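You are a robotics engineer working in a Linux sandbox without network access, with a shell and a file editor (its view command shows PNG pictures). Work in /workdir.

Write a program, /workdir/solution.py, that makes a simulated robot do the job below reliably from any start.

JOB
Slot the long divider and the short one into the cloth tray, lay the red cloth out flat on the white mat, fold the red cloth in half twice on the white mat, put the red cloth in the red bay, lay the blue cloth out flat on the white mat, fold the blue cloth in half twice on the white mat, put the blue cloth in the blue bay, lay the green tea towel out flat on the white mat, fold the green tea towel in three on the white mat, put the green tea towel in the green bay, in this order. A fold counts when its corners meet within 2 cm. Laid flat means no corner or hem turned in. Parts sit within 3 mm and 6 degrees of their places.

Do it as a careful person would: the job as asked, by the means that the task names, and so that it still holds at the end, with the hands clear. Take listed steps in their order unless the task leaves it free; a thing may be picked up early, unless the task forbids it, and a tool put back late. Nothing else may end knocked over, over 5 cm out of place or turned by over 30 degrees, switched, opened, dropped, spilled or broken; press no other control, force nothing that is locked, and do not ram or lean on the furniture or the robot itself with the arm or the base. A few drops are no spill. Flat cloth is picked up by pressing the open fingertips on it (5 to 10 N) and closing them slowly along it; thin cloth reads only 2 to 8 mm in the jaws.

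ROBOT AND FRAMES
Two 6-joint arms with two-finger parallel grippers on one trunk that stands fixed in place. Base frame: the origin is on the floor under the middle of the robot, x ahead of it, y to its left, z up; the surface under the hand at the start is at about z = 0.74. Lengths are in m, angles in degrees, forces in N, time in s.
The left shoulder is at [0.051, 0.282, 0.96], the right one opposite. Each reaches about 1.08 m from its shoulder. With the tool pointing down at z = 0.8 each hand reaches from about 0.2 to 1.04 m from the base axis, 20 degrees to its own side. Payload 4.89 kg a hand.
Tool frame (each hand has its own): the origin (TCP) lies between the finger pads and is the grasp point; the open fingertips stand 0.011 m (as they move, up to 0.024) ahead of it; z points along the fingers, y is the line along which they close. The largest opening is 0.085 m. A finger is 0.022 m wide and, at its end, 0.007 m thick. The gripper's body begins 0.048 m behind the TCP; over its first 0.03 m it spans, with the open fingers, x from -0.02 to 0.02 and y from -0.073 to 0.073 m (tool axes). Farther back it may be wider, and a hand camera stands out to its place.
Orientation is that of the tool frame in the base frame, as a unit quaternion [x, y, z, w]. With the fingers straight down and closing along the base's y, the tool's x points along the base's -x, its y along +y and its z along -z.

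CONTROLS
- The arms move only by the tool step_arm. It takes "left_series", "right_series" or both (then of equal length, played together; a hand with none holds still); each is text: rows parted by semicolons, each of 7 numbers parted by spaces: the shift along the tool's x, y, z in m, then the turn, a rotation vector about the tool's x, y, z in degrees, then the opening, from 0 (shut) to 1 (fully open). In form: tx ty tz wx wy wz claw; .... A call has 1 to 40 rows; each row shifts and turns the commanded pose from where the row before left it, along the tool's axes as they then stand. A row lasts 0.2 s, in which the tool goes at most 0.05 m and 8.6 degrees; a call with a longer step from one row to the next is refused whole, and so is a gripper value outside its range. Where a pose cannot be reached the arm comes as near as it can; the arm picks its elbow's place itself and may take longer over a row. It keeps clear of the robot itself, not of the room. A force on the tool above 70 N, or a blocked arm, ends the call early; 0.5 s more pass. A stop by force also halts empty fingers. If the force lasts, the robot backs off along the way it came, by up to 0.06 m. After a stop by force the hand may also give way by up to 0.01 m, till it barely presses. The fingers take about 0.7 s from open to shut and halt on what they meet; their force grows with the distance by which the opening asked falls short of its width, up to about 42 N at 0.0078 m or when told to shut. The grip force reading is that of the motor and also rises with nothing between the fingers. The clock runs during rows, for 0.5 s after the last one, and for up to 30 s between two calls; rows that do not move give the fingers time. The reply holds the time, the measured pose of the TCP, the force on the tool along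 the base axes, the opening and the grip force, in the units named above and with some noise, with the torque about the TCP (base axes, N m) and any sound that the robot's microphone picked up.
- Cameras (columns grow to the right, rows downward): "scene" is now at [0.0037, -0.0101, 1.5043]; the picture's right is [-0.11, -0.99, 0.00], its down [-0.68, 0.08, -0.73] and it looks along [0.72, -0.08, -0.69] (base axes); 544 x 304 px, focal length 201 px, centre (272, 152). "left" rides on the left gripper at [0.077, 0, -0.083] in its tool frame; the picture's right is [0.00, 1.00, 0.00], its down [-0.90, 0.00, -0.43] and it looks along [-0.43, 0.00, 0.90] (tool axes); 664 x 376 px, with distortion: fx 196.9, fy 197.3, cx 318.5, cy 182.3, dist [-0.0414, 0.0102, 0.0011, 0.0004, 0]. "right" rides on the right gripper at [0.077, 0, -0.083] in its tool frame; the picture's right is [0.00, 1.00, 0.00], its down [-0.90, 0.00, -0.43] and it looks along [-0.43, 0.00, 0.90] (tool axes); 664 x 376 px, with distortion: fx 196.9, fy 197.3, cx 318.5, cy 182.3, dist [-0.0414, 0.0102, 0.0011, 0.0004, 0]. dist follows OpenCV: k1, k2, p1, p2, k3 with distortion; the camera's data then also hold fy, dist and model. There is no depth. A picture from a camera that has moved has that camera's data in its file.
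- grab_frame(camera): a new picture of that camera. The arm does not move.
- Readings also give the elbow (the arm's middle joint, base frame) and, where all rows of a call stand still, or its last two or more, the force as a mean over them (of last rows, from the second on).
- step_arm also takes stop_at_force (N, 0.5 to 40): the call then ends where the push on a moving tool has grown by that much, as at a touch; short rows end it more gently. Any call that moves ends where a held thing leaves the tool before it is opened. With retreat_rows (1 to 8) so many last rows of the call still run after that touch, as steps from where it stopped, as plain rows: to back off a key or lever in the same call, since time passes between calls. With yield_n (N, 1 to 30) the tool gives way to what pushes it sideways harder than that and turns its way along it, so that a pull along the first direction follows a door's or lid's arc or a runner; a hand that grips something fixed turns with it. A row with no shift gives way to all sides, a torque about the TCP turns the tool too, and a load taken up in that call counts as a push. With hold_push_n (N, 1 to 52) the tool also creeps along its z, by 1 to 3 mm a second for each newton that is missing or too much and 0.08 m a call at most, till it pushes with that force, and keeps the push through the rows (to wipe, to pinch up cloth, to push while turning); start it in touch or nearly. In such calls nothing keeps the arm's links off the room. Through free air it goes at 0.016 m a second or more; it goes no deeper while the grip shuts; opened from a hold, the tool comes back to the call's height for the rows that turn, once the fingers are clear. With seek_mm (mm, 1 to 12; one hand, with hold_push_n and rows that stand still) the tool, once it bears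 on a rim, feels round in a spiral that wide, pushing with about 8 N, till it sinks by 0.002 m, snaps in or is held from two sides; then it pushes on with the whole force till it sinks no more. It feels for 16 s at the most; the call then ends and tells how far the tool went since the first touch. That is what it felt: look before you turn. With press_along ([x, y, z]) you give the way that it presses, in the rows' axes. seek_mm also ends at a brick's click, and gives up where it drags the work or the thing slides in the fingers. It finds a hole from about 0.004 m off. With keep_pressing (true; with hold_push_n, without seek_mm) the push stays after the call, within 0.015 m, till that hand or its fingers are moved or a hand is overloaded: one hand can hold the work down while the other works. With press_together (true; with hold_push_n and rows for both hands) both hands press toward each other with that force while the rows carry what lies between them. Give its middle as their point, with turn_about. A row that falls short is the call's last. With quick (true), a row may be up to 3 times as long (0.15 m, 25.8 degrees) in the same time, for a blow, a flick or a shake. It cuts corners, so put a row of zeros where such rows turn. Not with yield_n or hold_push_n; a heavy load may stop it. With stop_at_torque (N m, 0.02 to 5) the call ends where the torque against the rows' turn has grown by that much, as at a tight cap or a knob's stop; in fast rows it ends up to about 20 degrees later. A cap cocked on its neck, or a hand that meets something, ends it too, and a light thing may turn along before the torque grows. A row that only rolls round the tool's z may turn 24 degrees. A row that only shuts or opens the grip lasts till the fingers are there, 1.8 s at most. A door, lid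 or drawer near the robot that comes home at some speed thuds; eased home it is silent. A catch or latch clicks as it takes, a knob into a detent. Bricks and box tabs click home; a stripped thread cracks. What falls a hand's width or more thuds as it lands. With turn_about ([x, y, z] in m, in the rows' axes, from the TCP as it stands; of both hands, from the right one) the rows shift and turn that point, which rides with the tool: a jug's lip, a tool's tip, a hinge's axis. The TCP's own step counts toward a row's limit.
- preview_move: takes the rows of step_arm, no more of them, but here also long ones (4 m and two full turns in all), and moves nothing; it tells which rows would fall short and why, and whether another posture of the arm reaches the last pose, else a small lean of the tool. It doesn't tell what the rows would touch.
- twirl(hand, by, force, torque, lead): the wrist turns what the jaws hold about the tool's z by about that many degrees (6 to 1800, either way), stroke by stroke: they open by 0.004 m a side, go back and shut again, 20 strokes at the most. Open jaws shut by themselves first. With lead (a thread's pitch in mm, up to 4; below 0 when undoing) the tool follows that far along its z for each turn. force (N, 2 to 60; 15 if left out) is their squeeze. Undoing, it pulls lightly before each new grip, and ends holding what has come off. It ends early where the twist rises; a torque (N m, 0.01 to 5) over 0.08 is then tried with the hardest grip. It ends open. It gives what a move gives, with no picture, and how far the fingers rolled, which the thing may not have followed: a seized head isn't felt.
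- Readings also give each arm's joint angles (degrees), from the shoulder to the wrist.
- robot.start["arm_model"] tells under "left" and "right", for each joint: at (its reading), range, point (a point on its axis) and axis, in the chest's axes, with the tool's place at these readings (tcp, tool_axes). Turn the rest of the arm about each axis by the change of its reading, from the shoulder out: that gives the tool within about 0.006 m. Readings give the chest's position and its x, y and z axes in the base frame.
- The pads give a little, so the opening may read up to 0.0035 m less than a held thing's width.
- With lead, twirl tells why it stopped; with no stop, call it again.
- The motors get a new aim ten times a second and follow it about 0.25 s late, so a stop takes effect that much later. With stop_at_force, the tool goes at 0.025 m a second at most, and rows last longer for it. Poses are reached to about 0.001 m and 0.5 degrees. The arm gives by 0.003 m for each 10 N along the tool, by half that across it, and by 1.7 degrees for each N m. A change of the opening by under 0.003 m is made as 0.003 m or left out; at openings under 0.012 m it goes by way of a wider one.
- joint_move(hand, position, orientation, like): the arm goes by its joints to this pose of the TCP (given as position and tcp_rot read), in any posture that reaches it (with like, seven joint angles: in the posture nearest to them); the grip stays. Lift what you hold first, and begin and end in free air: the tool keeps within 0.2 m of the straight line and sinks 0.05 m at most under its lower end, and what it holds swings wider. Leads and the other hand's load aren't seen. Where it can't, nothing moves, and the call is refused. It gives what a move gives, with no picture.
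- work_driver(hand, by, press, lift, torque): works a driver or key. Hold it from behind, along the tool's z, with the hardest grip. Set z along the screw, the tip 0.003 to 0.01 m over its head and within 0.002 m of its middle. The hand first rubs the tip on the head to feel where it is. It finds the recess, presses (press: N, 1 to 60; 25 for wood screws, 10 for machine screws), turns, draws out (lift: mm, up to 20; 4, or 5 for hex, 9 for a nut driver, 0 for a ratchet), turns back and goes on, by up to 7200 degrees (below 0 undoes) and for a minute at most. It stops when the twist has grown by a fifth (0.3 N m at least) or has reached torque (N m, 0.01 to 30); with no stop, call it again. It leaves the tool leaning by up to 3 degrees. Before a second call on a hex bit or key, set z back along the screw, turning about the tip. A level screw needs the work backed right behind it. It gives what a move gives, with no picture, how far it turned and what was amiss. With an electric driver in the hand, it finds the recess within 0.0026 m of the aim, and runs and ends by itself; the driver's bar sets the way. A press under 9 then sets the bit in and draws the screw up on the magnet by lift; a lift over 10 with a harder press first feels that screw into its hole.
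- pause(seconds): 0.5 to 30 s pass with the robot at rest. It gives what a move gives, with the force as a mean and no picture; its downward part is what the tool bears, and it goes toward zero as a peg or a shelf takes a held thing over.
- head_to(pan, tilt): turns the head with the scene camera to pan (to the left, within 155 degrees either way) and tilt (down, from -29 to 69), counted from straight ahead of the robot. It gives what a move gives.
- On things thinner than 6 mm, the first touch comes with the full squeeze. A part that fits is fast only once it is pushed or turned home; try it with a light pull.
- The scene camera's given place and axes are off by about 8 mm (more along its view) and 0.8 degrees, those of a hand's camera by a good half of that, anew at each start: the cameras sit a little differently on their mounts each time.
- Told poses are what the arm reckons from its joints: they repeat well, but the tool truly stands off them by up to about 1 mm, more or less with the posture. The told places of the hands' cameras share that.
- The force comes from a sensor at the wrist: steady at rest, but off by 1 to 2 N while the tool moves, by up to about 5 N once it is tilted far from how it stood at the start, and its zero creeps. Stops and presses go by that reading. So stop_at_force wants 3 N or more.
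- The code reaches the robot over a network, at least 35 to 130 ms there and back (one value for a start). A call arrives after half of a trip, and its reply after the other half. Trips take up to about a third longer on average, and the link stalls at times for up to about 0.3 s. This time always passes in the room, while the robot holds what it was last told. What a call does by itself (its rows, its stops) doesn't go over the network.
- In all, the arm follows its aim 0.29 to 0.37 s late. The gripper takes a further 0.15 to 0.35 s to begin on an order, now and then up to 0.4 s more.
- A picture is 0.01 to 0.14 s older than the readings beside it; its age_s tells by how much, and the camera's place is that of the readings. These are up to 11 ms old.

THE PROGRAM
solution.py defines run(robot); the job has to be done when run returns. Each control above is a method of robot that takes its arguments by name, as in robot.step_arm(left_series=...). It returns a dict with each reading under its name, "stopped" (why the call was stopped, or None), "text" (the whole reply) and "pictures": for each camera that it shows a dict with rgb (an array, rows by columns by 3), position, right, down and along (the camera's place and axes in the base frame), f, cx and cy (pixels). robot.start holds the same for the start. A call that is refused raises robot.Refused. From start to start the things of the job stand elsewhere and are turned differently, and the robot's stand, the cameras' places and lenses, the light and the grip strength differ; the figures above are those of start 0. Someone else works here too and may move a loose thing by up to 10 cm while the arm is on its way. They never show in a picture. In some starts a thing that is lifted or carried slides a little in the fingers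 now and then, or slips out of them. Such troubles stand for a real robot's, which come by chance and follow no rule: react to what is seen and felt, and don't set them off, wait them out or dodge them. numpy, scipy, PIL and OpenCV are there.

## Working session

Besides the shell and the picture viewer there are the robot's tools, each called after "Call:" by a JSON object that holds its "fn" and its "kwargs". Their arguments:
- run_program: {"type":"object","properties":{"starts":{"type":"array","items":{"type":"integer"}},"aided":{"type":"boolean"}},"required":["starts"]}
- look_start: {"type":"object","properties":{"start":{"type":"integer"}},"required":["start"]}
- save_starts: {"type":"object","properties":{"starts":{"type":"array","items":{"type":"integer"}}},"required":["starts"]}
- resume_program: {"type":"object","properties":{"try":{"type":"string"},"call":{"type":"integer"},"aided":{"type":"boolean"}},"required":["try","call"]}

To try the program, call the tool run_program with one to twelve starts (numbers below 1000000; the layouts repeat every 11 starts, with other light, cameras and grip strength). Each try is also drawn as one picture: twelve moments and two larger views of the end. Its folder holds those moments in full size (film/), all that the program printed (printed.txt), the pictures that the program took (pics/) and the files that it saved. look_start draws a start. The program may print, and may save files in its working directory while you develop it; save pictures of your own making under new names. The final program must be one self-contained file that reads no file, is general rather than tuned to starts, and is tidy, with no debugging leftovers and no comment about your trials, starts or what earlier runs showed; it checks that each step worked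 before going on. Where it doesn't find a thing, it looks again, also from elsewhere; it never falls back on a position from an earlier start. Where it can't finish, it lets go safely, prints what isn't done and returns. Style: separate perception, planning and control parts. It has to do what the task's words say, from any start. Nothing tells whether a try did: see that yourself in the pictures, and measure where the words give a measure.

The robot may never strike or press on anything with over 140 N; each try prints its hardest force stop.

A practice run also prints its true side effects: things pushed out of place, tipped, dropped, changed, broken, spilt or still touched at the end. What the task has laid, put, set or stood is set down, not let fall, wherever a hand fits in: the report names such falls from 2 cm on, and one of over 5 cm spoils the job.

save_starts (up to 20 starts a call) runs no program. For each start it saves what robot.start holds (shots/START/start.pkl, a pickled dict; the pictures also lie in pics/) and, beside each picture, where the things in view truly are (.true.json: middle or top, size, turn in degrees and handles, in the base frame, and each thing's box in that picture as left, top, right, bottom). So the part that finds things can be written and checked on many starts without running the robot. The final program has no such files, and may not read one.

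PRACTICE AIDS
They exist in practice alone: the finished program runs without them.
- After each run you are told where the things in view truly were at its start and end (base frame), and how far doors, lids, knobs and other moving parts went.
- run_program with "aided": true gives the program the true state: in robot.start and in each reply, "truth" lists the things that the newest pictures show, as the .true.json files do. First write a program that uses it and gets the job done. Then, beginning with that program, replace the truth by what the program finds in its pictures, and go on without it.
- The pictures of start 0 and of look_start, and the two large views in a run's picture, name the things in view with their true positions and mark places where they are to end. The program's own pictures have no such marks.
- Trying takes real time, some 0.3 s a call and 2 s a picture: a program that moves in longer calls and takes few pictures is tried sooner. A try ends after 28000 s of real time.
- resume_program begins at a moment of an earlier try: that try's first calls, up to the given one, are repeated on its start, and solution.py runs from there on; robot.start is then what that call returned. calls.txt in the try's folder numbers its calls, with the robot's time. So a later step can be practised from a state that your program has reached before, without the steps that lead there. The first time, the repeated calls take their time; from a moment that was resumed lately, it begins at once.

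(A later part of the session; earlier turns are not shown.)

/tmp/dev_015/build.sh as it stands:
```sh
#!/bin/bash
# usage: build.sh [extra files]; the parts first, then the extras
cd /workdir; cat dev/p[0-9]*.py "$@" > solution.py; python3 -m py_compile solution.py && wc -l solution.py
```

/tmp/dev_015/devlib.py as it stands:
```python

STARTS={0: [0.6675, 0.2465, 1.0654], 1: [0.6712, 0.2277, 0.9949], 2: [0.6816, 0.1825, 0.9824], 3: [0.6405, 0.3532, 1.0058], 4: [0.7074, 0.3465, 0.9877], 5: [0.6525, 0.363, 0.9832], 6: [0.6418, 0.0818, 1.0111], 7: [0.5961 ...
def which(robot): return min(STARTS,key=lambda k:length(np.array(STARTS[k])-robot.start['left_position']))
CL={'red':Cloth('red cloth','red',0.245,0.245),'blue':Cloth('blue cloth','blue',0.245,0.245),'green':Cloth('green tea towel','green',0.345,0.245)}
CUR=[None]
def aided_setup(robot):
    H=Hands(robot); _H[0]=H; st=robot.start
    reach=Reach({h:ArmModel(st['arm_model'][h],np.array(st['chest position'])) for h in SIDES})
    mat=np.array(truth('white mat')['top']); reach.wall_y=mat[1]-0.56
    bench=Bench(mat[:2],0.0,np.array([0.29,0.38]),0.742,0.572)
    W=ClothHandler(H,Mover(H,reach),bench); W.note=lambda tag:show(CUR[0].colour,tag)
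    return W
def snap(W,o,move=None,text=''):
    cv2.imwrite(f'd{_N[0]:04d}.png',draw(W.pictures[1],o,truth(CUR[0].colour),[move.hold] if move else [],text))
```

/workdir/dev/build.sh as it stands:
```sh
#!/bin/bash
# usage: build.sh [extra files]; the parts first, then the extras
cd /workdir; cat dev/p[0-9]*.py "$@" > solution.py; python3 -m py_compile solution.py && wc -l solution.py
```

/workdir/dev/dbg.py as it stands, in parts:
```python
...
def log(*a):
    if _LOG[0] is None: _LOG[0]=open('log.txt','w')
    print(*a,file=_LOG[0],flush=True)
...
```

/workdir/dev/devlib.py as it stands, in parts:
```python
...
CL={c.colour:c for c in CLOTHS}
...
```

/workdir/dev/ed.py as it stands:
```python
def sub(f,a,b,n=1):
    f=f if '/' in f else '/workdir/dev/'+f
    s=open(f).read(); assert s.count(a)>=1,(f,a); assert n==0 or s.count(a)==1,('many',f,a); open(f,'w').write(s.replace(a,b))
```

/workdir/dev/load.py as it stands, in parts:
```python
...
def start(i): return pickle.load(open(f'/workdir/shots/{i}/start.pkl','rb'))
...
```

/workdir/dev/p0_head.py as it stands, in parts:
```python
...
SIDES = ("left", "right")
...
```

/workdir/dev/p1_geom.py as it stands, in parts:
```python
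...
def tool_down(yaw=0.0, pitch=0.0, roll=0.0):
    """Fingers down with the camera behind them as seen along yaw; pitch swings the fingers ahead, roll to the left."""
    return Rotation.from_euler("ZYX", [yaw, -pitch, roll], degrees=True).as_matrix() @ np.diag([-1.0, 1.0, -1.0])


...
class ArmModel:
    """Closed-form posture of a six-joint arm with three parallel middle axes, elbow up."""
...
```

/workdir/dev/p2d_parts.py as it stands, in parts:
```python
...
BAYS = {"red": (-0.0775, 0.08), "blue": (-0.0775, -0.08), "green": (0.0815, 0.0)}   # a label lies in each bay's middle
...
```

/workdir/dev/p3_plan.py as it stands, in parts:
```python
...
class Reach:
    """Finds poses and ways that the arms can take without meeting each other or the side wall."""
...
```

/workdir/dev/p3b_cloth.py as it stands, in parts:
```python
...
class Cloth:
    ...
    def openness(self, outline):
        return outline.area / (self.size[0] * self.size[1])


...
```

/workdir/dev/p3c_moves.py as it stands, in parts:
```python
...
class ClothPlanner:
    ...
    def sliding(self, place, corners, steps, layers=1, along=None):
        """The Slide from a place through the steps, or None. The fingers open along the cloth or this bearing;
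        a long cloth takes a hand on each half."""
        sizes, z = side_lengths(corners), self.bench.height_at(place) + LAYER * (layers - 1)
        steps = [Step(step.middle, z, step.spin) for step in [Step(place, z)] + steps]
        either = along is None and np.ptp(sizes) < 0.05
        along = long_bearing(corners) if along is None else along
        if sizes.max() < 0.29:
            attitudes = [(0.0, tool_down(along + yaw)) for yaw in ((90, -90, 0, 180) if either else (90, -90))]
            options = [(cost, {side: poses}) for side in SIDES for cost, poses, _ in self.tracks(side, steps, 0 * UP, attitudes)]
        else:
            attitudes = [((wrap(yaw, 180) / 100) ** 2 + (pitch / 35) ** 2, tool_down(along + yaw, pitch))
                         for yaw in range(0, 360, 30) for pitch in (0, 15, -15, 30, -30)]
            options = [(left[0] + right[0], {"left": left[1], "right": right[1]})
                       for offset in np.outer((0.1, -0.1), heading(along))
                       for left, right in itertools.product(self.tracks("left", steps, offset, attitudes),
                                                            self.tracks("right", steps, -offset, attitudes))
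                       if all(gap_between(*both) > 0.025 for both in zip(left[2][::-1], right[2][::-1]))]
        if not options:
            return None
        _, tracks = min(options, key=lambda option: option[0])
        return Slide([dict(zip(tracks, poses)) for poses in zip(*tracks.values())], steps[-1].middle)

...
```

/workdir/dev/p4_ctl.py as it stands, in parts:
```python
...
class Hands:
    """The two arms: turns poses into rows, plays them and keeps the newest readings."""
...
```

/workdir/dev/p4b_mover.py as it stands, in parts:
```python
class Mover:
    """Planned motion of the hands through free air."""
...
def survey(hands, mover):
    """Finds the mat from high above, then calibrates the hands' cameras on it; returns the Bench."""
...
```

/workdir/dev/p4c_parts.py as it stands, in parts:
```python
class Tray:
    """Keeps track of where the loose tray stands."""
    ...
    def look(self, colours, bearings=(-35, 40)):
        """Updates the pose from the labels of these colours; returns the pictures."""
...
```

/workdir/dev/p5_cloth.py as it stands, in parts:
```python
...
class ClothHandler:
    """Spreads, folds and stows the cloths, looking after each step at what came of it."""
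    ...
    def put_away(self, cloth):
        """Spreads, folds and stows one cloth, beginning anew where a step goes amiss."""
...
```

```bash
cd /workdir; python - <<'EOF'
exec(open('/workdir/dev/ed.py').read())
sub('p3c_moves.py','''            attitudes = [(0.0, tool_down(along + yaw)) for yaw in ((90, -90, 0, 180) if either else (90, -90))]
''','''            attitudes = [(abs(skew) / 20, tool_down(along + yaw + skew))
                         for yaw in ((90, -90, 0, 180) if either else (90, -90)) for skew in (0, 15, -15)]
''')
EOF
python /tmp/t13.py 2>&1 | grep -v "^  f[12]\|^  over \[" | tail -18; cat dev/ed.py; cat dev/p4c_parts.py
```

```text
  over towel ['l:10/-45→110/-45 r:20/-45→120/-45', 'l:10/-44→114/-45 r:25/-44→119/-46', 'l:10/-46→106/-45 r:20/-46→121/-44']
   ['r:10/-15→60/-15', 'r:10/-15→60/-15']
  towel turn [True, True, True, True, True, True, True, True] back [False, True, False, True]
  t1 [ 0.719 -0.238] ['l:10/-30→120/-30 r:20/-30→125/-30', 'l:10/-27→124/-32 r:24/-27→124/-32', 'l:10/-33→112/-29 r:21/-33→126/-28']
  t2 [ 0.662 -0.238] ['l:10/-30→120/-30 r:20/-30→125/-30', 'l:10/-27→124/-32 r:24/-27→124/-32', 'l:10/-33→112/-29 r:21/-33→126/-28']
  bay [ 0.664 -0.238] r:20/-15→107/-29 4.5 s
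my -0.38
  sq turns [True, True, True]
  over towel ['l:10/-45→95/-45 r:30/-45→125/-45', 'l:10/-44→94/-45 r:34/-44→124/-46', 'l:10/-46→91/-45 r:31/-46→126/-44']
   ['r:20/-15→60/-15', 'r:20/-15→60/-15']
   NO SLIDE -90 Shape(size=(0.345, 0.245), layers=1, over=0.02, lopsided=False)
   NO SLIDE -90 Shape(size=(0.345, 0.245), layers=1, over=0.02, lopsided=False)
   NO SLIDE -90 Shape(size=(0.345, 0.245), layers=1, over=0.02, lopsided=False)
   NO SLIDE -90 Shape(size=(0.345, 0.245), layers=1, over=0.02, lopsided=False)
  towel turn [True, True, True, True, False, False, False, False] back [False, True, False, True]
  t1 [ 0.719 -0.338] ['l:10/-45→120/-45 r:25/-45→125/-45', 'l:10/-27→108/-31 r:24/-42→122/-47', 'l:11/-48→113/-44 r:21/-48→127/-43']
  t2 [ 0.662 -0.338] ['l:10/-45→115/-45 r:25/-45→125/-45', 'l:10/-27→108/-31 r:24/-42→122/-47', 'l:11/-48→113/-44 r:21/-48→127/-43']
  bay [ 0.664 -0.338] r:30/-15→107/-29 3.9 s
def sub(f,a,b,n=1):
    f=f if '/' in f else '/workdir/dev/'+f
    s=open(f).read(); assert s.count(a)>=1,(f,a); assert n==0 or s.count(a)==1,('many',f,a); open(f,'w').write(s.replace(a,b))


class Tray:
    """Keeps track of where the loose tray stands."""

    def __init__(self, mover, bench):
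        self.mover = mover
        self.pose = Pose(at_height(bench.mat + turn(UP, bench.yaw)[:2, :2] @ [0.03, -0.37], TABLE_Z), turn(UP, bench.yaw))

    def bay(self, colour):
        return self.pose @ Pose(at_height(BAYS[colour], 0.0), np.eye(3))

    def nearest(self, xy):
        """The place within the tray's walls that is nearest to this one."""
        return (self.pose @ np.clip(self.pose.inverse() @ at_height(xy, TABLE_Z), -TRAY_HALF, TRAY_HALF))[:2]

    def look(self, colours, bearings=(-35, 40)):
        """Updates the pose from the labels of these colours; returns the pictures."""
        pictures = []
        for yaw, distance in [(yaw, 0.24) for yaw in bearings] + [(0, 0.36), (70, 0.3), (-70, 0.3)]:
            pictures += self.mover.look_at("right", self.pose.p, [yaw, yaw - 15, yaw + 15], distance=distance, steepness=72)
            pose = len(pictures) >= len(bearings) and find_tray(pictures, self.pose, colours)
            if pose:
                self.pose = pose
                return pictures
        raise Setback("the tray was not found")


class DividerHandler:
    """Finds the dividers, picks them up, passes them to the right hand and slots them into the tray."""

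    def __init__(self, hands, mover, bench, tray):
        self.hands, self.mover, self.bench, self.tray = hands, mover, bench, tray
        self.reach = mover.reach
        self.planner = DividerPlanner(self.reach, bench)
        self.grip = None            # how the divider in work is held
        self.last_seen = {}         # where each divider was when a hand last had it
        self.pictures = []          # the newest close pictures of a divider that is in no hand
        self.draws = 0              # how often a lying divider has been drawn aside; -1 after a grip on it has failed

    def note(self, tag, *things):
        pass

    def look_at_face(self, side, pose, askew=0.0, **how):
        facing = wrap(bearing(pose.R[:, 0]) + 90, 180)
        return self.mover.look_at(side, pose.p, [facing + askew + k for k in (0, 15, -15, 30, -30, 50, -50)], **how)

    def search(self, divider, middle, lying):
        """The pose of a divider near a place, seen first from afar and then from close by, or None."""
        side = SIDES[bool(lying and middle[1] < self.bench.mat[1] + 0.05)]
        self.mover.rest(other_side(side))
        pictures = [p for yaw in (-25, 20) for p in self.mover.look_at(side, middle, [yaw, yaw - 20, yaw + 20], distance=0.4,
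                                                                       steepness=65 if lying else 50)]
        tried = []
        for rough, _ in pictures and find_divider(pictures, divider, middle, 0.25, lying):
            if all(length((rough.p - place)[:2]) > 0.05 for place in tried):
                tried.append(rough.p)
                close = self.look_at_face(side, rough, 20, steepness=42) + self.look_at_face(side, rough, -20, steepness=80 if lying else 66)
                for pose, sure in close and find_divider(close, divider, rough.p, 0.12, lying):
                    if sure and 0.58 < pose.p[0] < 1.2 and abs(pose.p[1] - self.bench.mat[1]) < 0.52:
                        self.pictures = close
                        return ribs_down(close, divider, pose) if lying else pose
        return None

    def locate(self, divider):
        """The pose of a divider that is in no hand."""
        places = [(self.bench.mat + shift, False) for shift in ([0.27, 0.25], [0.24, 0.33], [0.3, 0.1], [0.05, 0.0])]
        if divider.name in self.last_seen:
            near = self.last_seen[divider.name][:2]
            if length(near - self.tray.pose.p[:2]) < TRAY_HALF and self.seated(divider):
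                return self.tray.pose @ divider.seat
            places = [(near + shift, lying) for shift in ([0, 0], [0.04, 0.08]) for lying in (False, True)] + places[:1]
        for middle, lying in places:
            pose = self.search(divider, at_height(middle, TABLE_Z), lying)
            if pose:
                return pose
        raise Setback(f"the {divider.name} was not found")

    def has_hold(self, grip):
        low, high = (0.04, 0.055) if grip.on_edges else (0.0008, 0.006)
        return low < self.hands.opening(grip.side) < high

    def held_pose(self):
        return self.hands.pose(self.grip.side) @ self.grip.tool.inverse()

    def check_hold(self, divider):
        self.last_seen[divider.name] = self.held_pose().p
        if not self.has_hold(self.grip):
            raise Setback(f"the {self.grip.side} hand does not hold the {divider.name}")

    def close_on(self, divider, grip, seen, held):
        """Brings the open fingers over the top edge of a divider that is seen at one pose and shuts them for holding it at another."""
        hands, side, tool = self.hands, grip.side, held @ grip.tool
        claw = side + "_claw"
        self.mover.go({side: tool.backed(0.07)}, settle=True, **{claw: 1.0})
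        if not top_edge_shows(hands.look(side), divider, seen):
            raise Setback(f"the {divider.name} is no longer where it was")
        hands.move({claw: 0.36}, {side: tool.backed(0.034)}, dict(rows=2))
        if hands.move({side: tool.backed(-0.002)}, stop_at_force=5):
            hands.move({side: tool.backed(0.07)})
            raise Setback(f"the fingers met something on their way to the {divider.name}")
        hands.move({side: tool, claw: 0.15, "rows": 5}, dict(rows=3))
        self.note("half shut", divider, held)
        hands.move({claw: 0.0})
        self.note("shut", divider, held)

    def carry(self, divider, tools, speed=0.14):
        stopped = self.hands.move(*[{self.grip.side: tool, "speed": speed} for tool in tools], dict(rows=2))
        self.check_hold(divider)
        if stopped:
            raise Setback(f"carrying the {divider.name} was cut short: {stopped}")

    def measure(self, divider):
        """Corrects the grip by what the other hand's camera sees."""
        grip, pose, pictures = self.grip, self.held_pose(), []
        spread = [0.01, 0.005, 0, 5, 0, 6] if grip.on_edges else [0.01, 0, 0.01, 0, 6, 0]
        for askew in (0, 25, -25, 50, -50):
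            pictures += self.look_at_face(other_side(grip.side), pose, askew, distance=0.2, steepness=75 if grip.on_edges else 45)
            self.check_hold(divider)
            seen, agree = fit_pose(pictures[-2:], [divider.panel], pose, spread, (0.03, 0.012, 0.006, 0.003, 0.002))
            self.note("measured", divider, seen, agree)
            if np.fmax(agree[1], agree[3]) > 0.6 and agree[2] > 0.6 and len(pictures) > grip.on_edges:
                self.grip = Grip(grip.side, seen.inverse() @ self.hands.pose(grip.side))
                return
        raise Setback(f"the {divider.name} is not to be seen in the hand")

    def pick_standing(self, divider, pose):
        in_stand = pose.p[2] > TABLE_Z + (PLATE_HEIGHT + STAND_FLOOR) / 2 and length(pose.p - self.tray.pose.p) > TRAY_HALF
        grip, poses = self.planner.pick(divider, pose, in_stand)
        self.mover.rest(other_side(grip.side))
        self.close_on(divider, grip, pose, poses[0])
        self.grip = grip
        self.check_hold(divider)
        self.carry(divider, [pose @ grip.tool for pose in poses[1:3]], speed=0.04)
        self.carry(divider, [poses[3] @ grip.tool])

    def draw_free(self, divider, pose, is_bare):
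        side, tool, shift = self.planner.draw_free(divider, pose, self.tray.pose, is_bare)
        push = self.mover.touch({side: tool}, 0.0, slack=0.006)[side]
        self.hands.nudge({side: [((push - 5) / ARM_STIFFNESS * UP, 0.0)] + [(shift / 12, 0.0)] * 12 + [(0.04 * UP, 0.0)]})
        self.draws = max(self.draws, 0) + 1

    def pick_lying(self, divider, pose):
        """Takes a lying divider by its edges; where the fingers cannot get round it, only draws it to a freer place."""
        def is_bare(places):
            return self.draws > 2 or shows_bare(self.pictures, places, divider, pose)

        self.last_seen[divider.name] = pose.p
        plan = self.draws >= 0 and self.planner.pick_lying(divider, pose, self.tray.pose, is_bare)
        if not plan:
            return self.draw_free(divider, pose, is_bare)
        (side, tool), hands, self.draws = plan, self.hands, -1
        push = self.mover.touch({side: tool}, EDGE_CLAW)[side]
        claws = np.linspace(EDGE_CLAW, PLATE_HEIGHT / MAX_OPENING, 5)
        shifts = push / ARM_STIFFNESS / 4 * UP - np.diff(finger_reach(claws))[:, None] * tool.R[:, 2]
        hands.nudge({side: list(zip(shifts, claws[1:])) + [(0 * UP, 0.43)] * 4})
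        self.grip = Grip(side, pose.inverse() @ hands.pose(side))
        self.note("edges", divider, pose)
        self.check_hold(divider)
        self.draws = 0
        self.carry(divider, [pose @ self.grip.tool for pose in self.planner.lifted(self.grip, pose)], speed=0.06)

    def hand_over(self, divider):
        """Passes the divider to the other hand."""
        giver = self.grip.side
        self.mover.rest(other_side(giver))
        for _ in range(3):
            plan = self.planner.handover(divider, self.grip, self.held_pose())
            if plan is None:
                raise Setback(f"the {divider.name} cannot be passed on")
            way, take = plan
            self.carry(divider, way)
            expected = self.held_pose()
            self.measure(divider)
            if length(expected.p - self.held_pose().p) < 0.012:
                break
        self.close_on(divider, take, self.held_pose(), self.held_pose())
        if not self.has_hold(take):
            raise Setback(f"the {take.side} hand missed the {divider.name}")
        self.hands.move({giver + "_claw": self.hands.opening(giver) / MAX_OPENING + 0.35}, {giver: self.hands.pose(giver).backed(0.07)})
        self.grip = take

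    def feel_down(self, divider, aim):
        """Lowers the divider past the rim step by step; returns None if it is in, else the end (1 or -1; 0 for both) that met something."""
        hands, side = self.hands, self.grip.side
        for height in (0.037, 0.036):
            self.carry(divider, [aim.raised(height) @ self.grip.tool], speed=0.05)
        self.note("over", divider, self.held_pose())
        force, torque = hands.force(side), hands.torque(side)
        for height in (0.031, 0.029, 0.027, 0.024, 0.02):
            hands.nudge({side: [((aim.p[2] + height - self.held_pose().p[2]) * UP, 0.0)] + [(0 * UP, 0.0)] * 3})
            push, twist = (hands.force(side) - force)[2], (hands.torque(side) - torque) @ aim.R[:, 1]
            self.note("step", divider, self.held_pose(), height, push, twist)
            if push > 5 or abs(twist) > 0.14:
                return -np.sign(twist) * (abs(twist) > 0.03 * push)
        return None

    def insert(self, divider):
        """Brings the divider over its slots, lowers it into them, trying beside its aim where it meets the rim, and lets go."""
        hands, side = self.hands, self.grip.side
        self.mover.rest(other_side(side))
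        for _ in range(3):
            way, seat = self.planner.to_seat(divider, self.grip, self.held_pose(), self.tray.pose)
            self.carry(divider, way)
            pictures = [hands.look(side)]
            if tray_is_at(pictures[0], self.tray.pose):
                break
            self.note("tray moved", divider, self.held_pose())
            self.carry(divider, [hands.pose(side).shifted([-0.04, 0.05, 0.04])])
            self.tray.pose = find_tray(pictures + [hands.look(side)], self.tray.pose, list(BAYS)) or self.tray.pose
        along = 0.0
        for aside in (0.0, 0.0, 0.0, 0.0025, 0.0025, -0.0025, -0.0025):
            aim = seat.shifted(seat.R @ [along, aside, 0])
            end = self.feel_down(divider, aim)
            if end is None:
                break
            along -= 0.0015 * end
        else:
            raise Setback(f"the {divider.name} does not find its slots")
        hands.nudge({side: [(-0.002 * UP, 0.0)] * 14}, stop_at_force=10)
        self.check_hold(divider)
        self.note("down", divider, self.held_pose())
        if self.held_pose().p[2] - seat.p[2] > 0.004:
            raise Setback(f"the {divider.name} sticks in its slots")
        hands.move({side + "_claw": 0.3}, {side: hands.pose(side).raised(0.08)})
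        self.grip = None

    def seated(self, divider):
        """Whether the divider is seen to stand at its seat."""
        facing = wrap(bearing((self.tray.pose @ divider.seat).R[:, 1]), 180)
        pictures = self.tray.look(list(BAYS), (-35, 40) if abs(facing) < 45 else (-70, 70))
        return stands_at(pictures, divider, self.tray.pose @ divider.seat)

    def regroup(self):
        """After a setback, lifts the hands clear; a hand that still holds the divider keeps it."""
        hands = self.hands
        self.grip = self.grip if self.grip and self.has_hold(self.grip) else None
        for side in SIDES:
            pose, keeps = hands.pose(side), self.grip and self.grip.side == side
            if not keeps:
                hands.move({side + "_claw": max(hands.claw[side], hands.opening(side) / MAX_OPENING + 0.3)}, {side: pose.backed(0.05)})
            elif self.held_pose().p[2] < CARRY_Z - 0.01:
                hands.move({side: pose.raised(CARRY_Z - self.held_pose().p[2]), "speed": 0.06})

    def show(self, divider):
        """Brings the held divider upright over the mat, where the other hand's camera sees its face."""
        pose = self.held_pose()
        if length(pose.p - self.planner.meeting) > 0.13 or abs(pose.R[0, 1]) < 0.85:
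            self.mover.rest(other_side(self.grip.side))
            self.carry(divider, self.planner.to_mat(self.grip, pose))

    def advance(self, divider):
        """Takes the next step with a divider; returns whether it is now in its slots."""
        if self.grip is None:
            pose = self.locate(divider)
            self.note("located", divider, pose)
            (self.pick_standing if abs(pose.R[2, 2]) > 0.8 else self.pick_lying)(divider, pose)
        elif not self.grip.suits_slotting():
            self.hand_over(divider)
        else:
            self.show(divider)
            self.measure(divider)
            if self.grip.suits_slotting():
                self.insert(divider)
                return self.seated(divider)
        return False

    def put_down(self):
        """Sets a divider that is still held down on the mat."""
        if self.grip:
            hands, side = self.hands, self.grip.side
            self.mover.rest(other_side(side))
            hands.move(*[{side: tool, "speed": 0.14} for tool in self.planner.to_mat(self.grip, self.held_pose())])
            hands.move({side: hands.pose(side).raised(TABLE_Z - CARRY_Z)}, stop_at_force=4)
            hands.move({side + "_claw": 1.0}, {side: hands.pose(side).backed(0.08)})
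            self.grip = None

    def slot(self, divider):
        """Slots one divider into the tray."""
        troubles = [f"the {divider.name} is not seen in its slots"]
        self.tray.look(list(BAYS), (0, 80, -80))
        for _ in range(30):
            try:
                if self.advance(divider):
                    return
            except Setback as setback:
                troubles.append(str(setback))
                self.note("setback", divider, self.tray.pose, setback)
                self.regroup()
                if troubles.count(str(setback)) == 6:
                    break
        self.put_down()
        raise Setback(troubles[-1])
```

```bash
cd /workdir; cat > dev/x22.py <<'EOF'
CAP[0]=1500
def _itw(W,cloth,outline,other):
    return np.linalg.norm(other.points-(W.bench.mat+[0.01,0.042]),axis=1).min()<0.215 and cloth.openness(outline)>0.5
ClothHandler.in_the_way=_itw
def run(robot):
    try:
        hands=Hands(robot); _H[0]=hands; chest=np.array(robot.start["chest position"])
        mover=Mover(hands,Reach({side:ArmModel(robot.start["arm_model"][side],chest) for side in SIDES}))
        bench=survey(hands,mover); tray=Tray(mover,bench); tray.look(list(BAYS),(0,80,-80))
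        W=ClothHandler(hands,mover,bench,tray); G=CL['green']; W.waiting=[G,CL['red'],CL['blue']]
        W.put_away(G)
    except Exception: log(traceback.format_exc())
    log('real',time.time()-_T0)
EOF
dev/build.sh dev/dbg.py dev/devlib.py dev/x22.py; python -c "import solution"
```

```text
2954 solution.py
```

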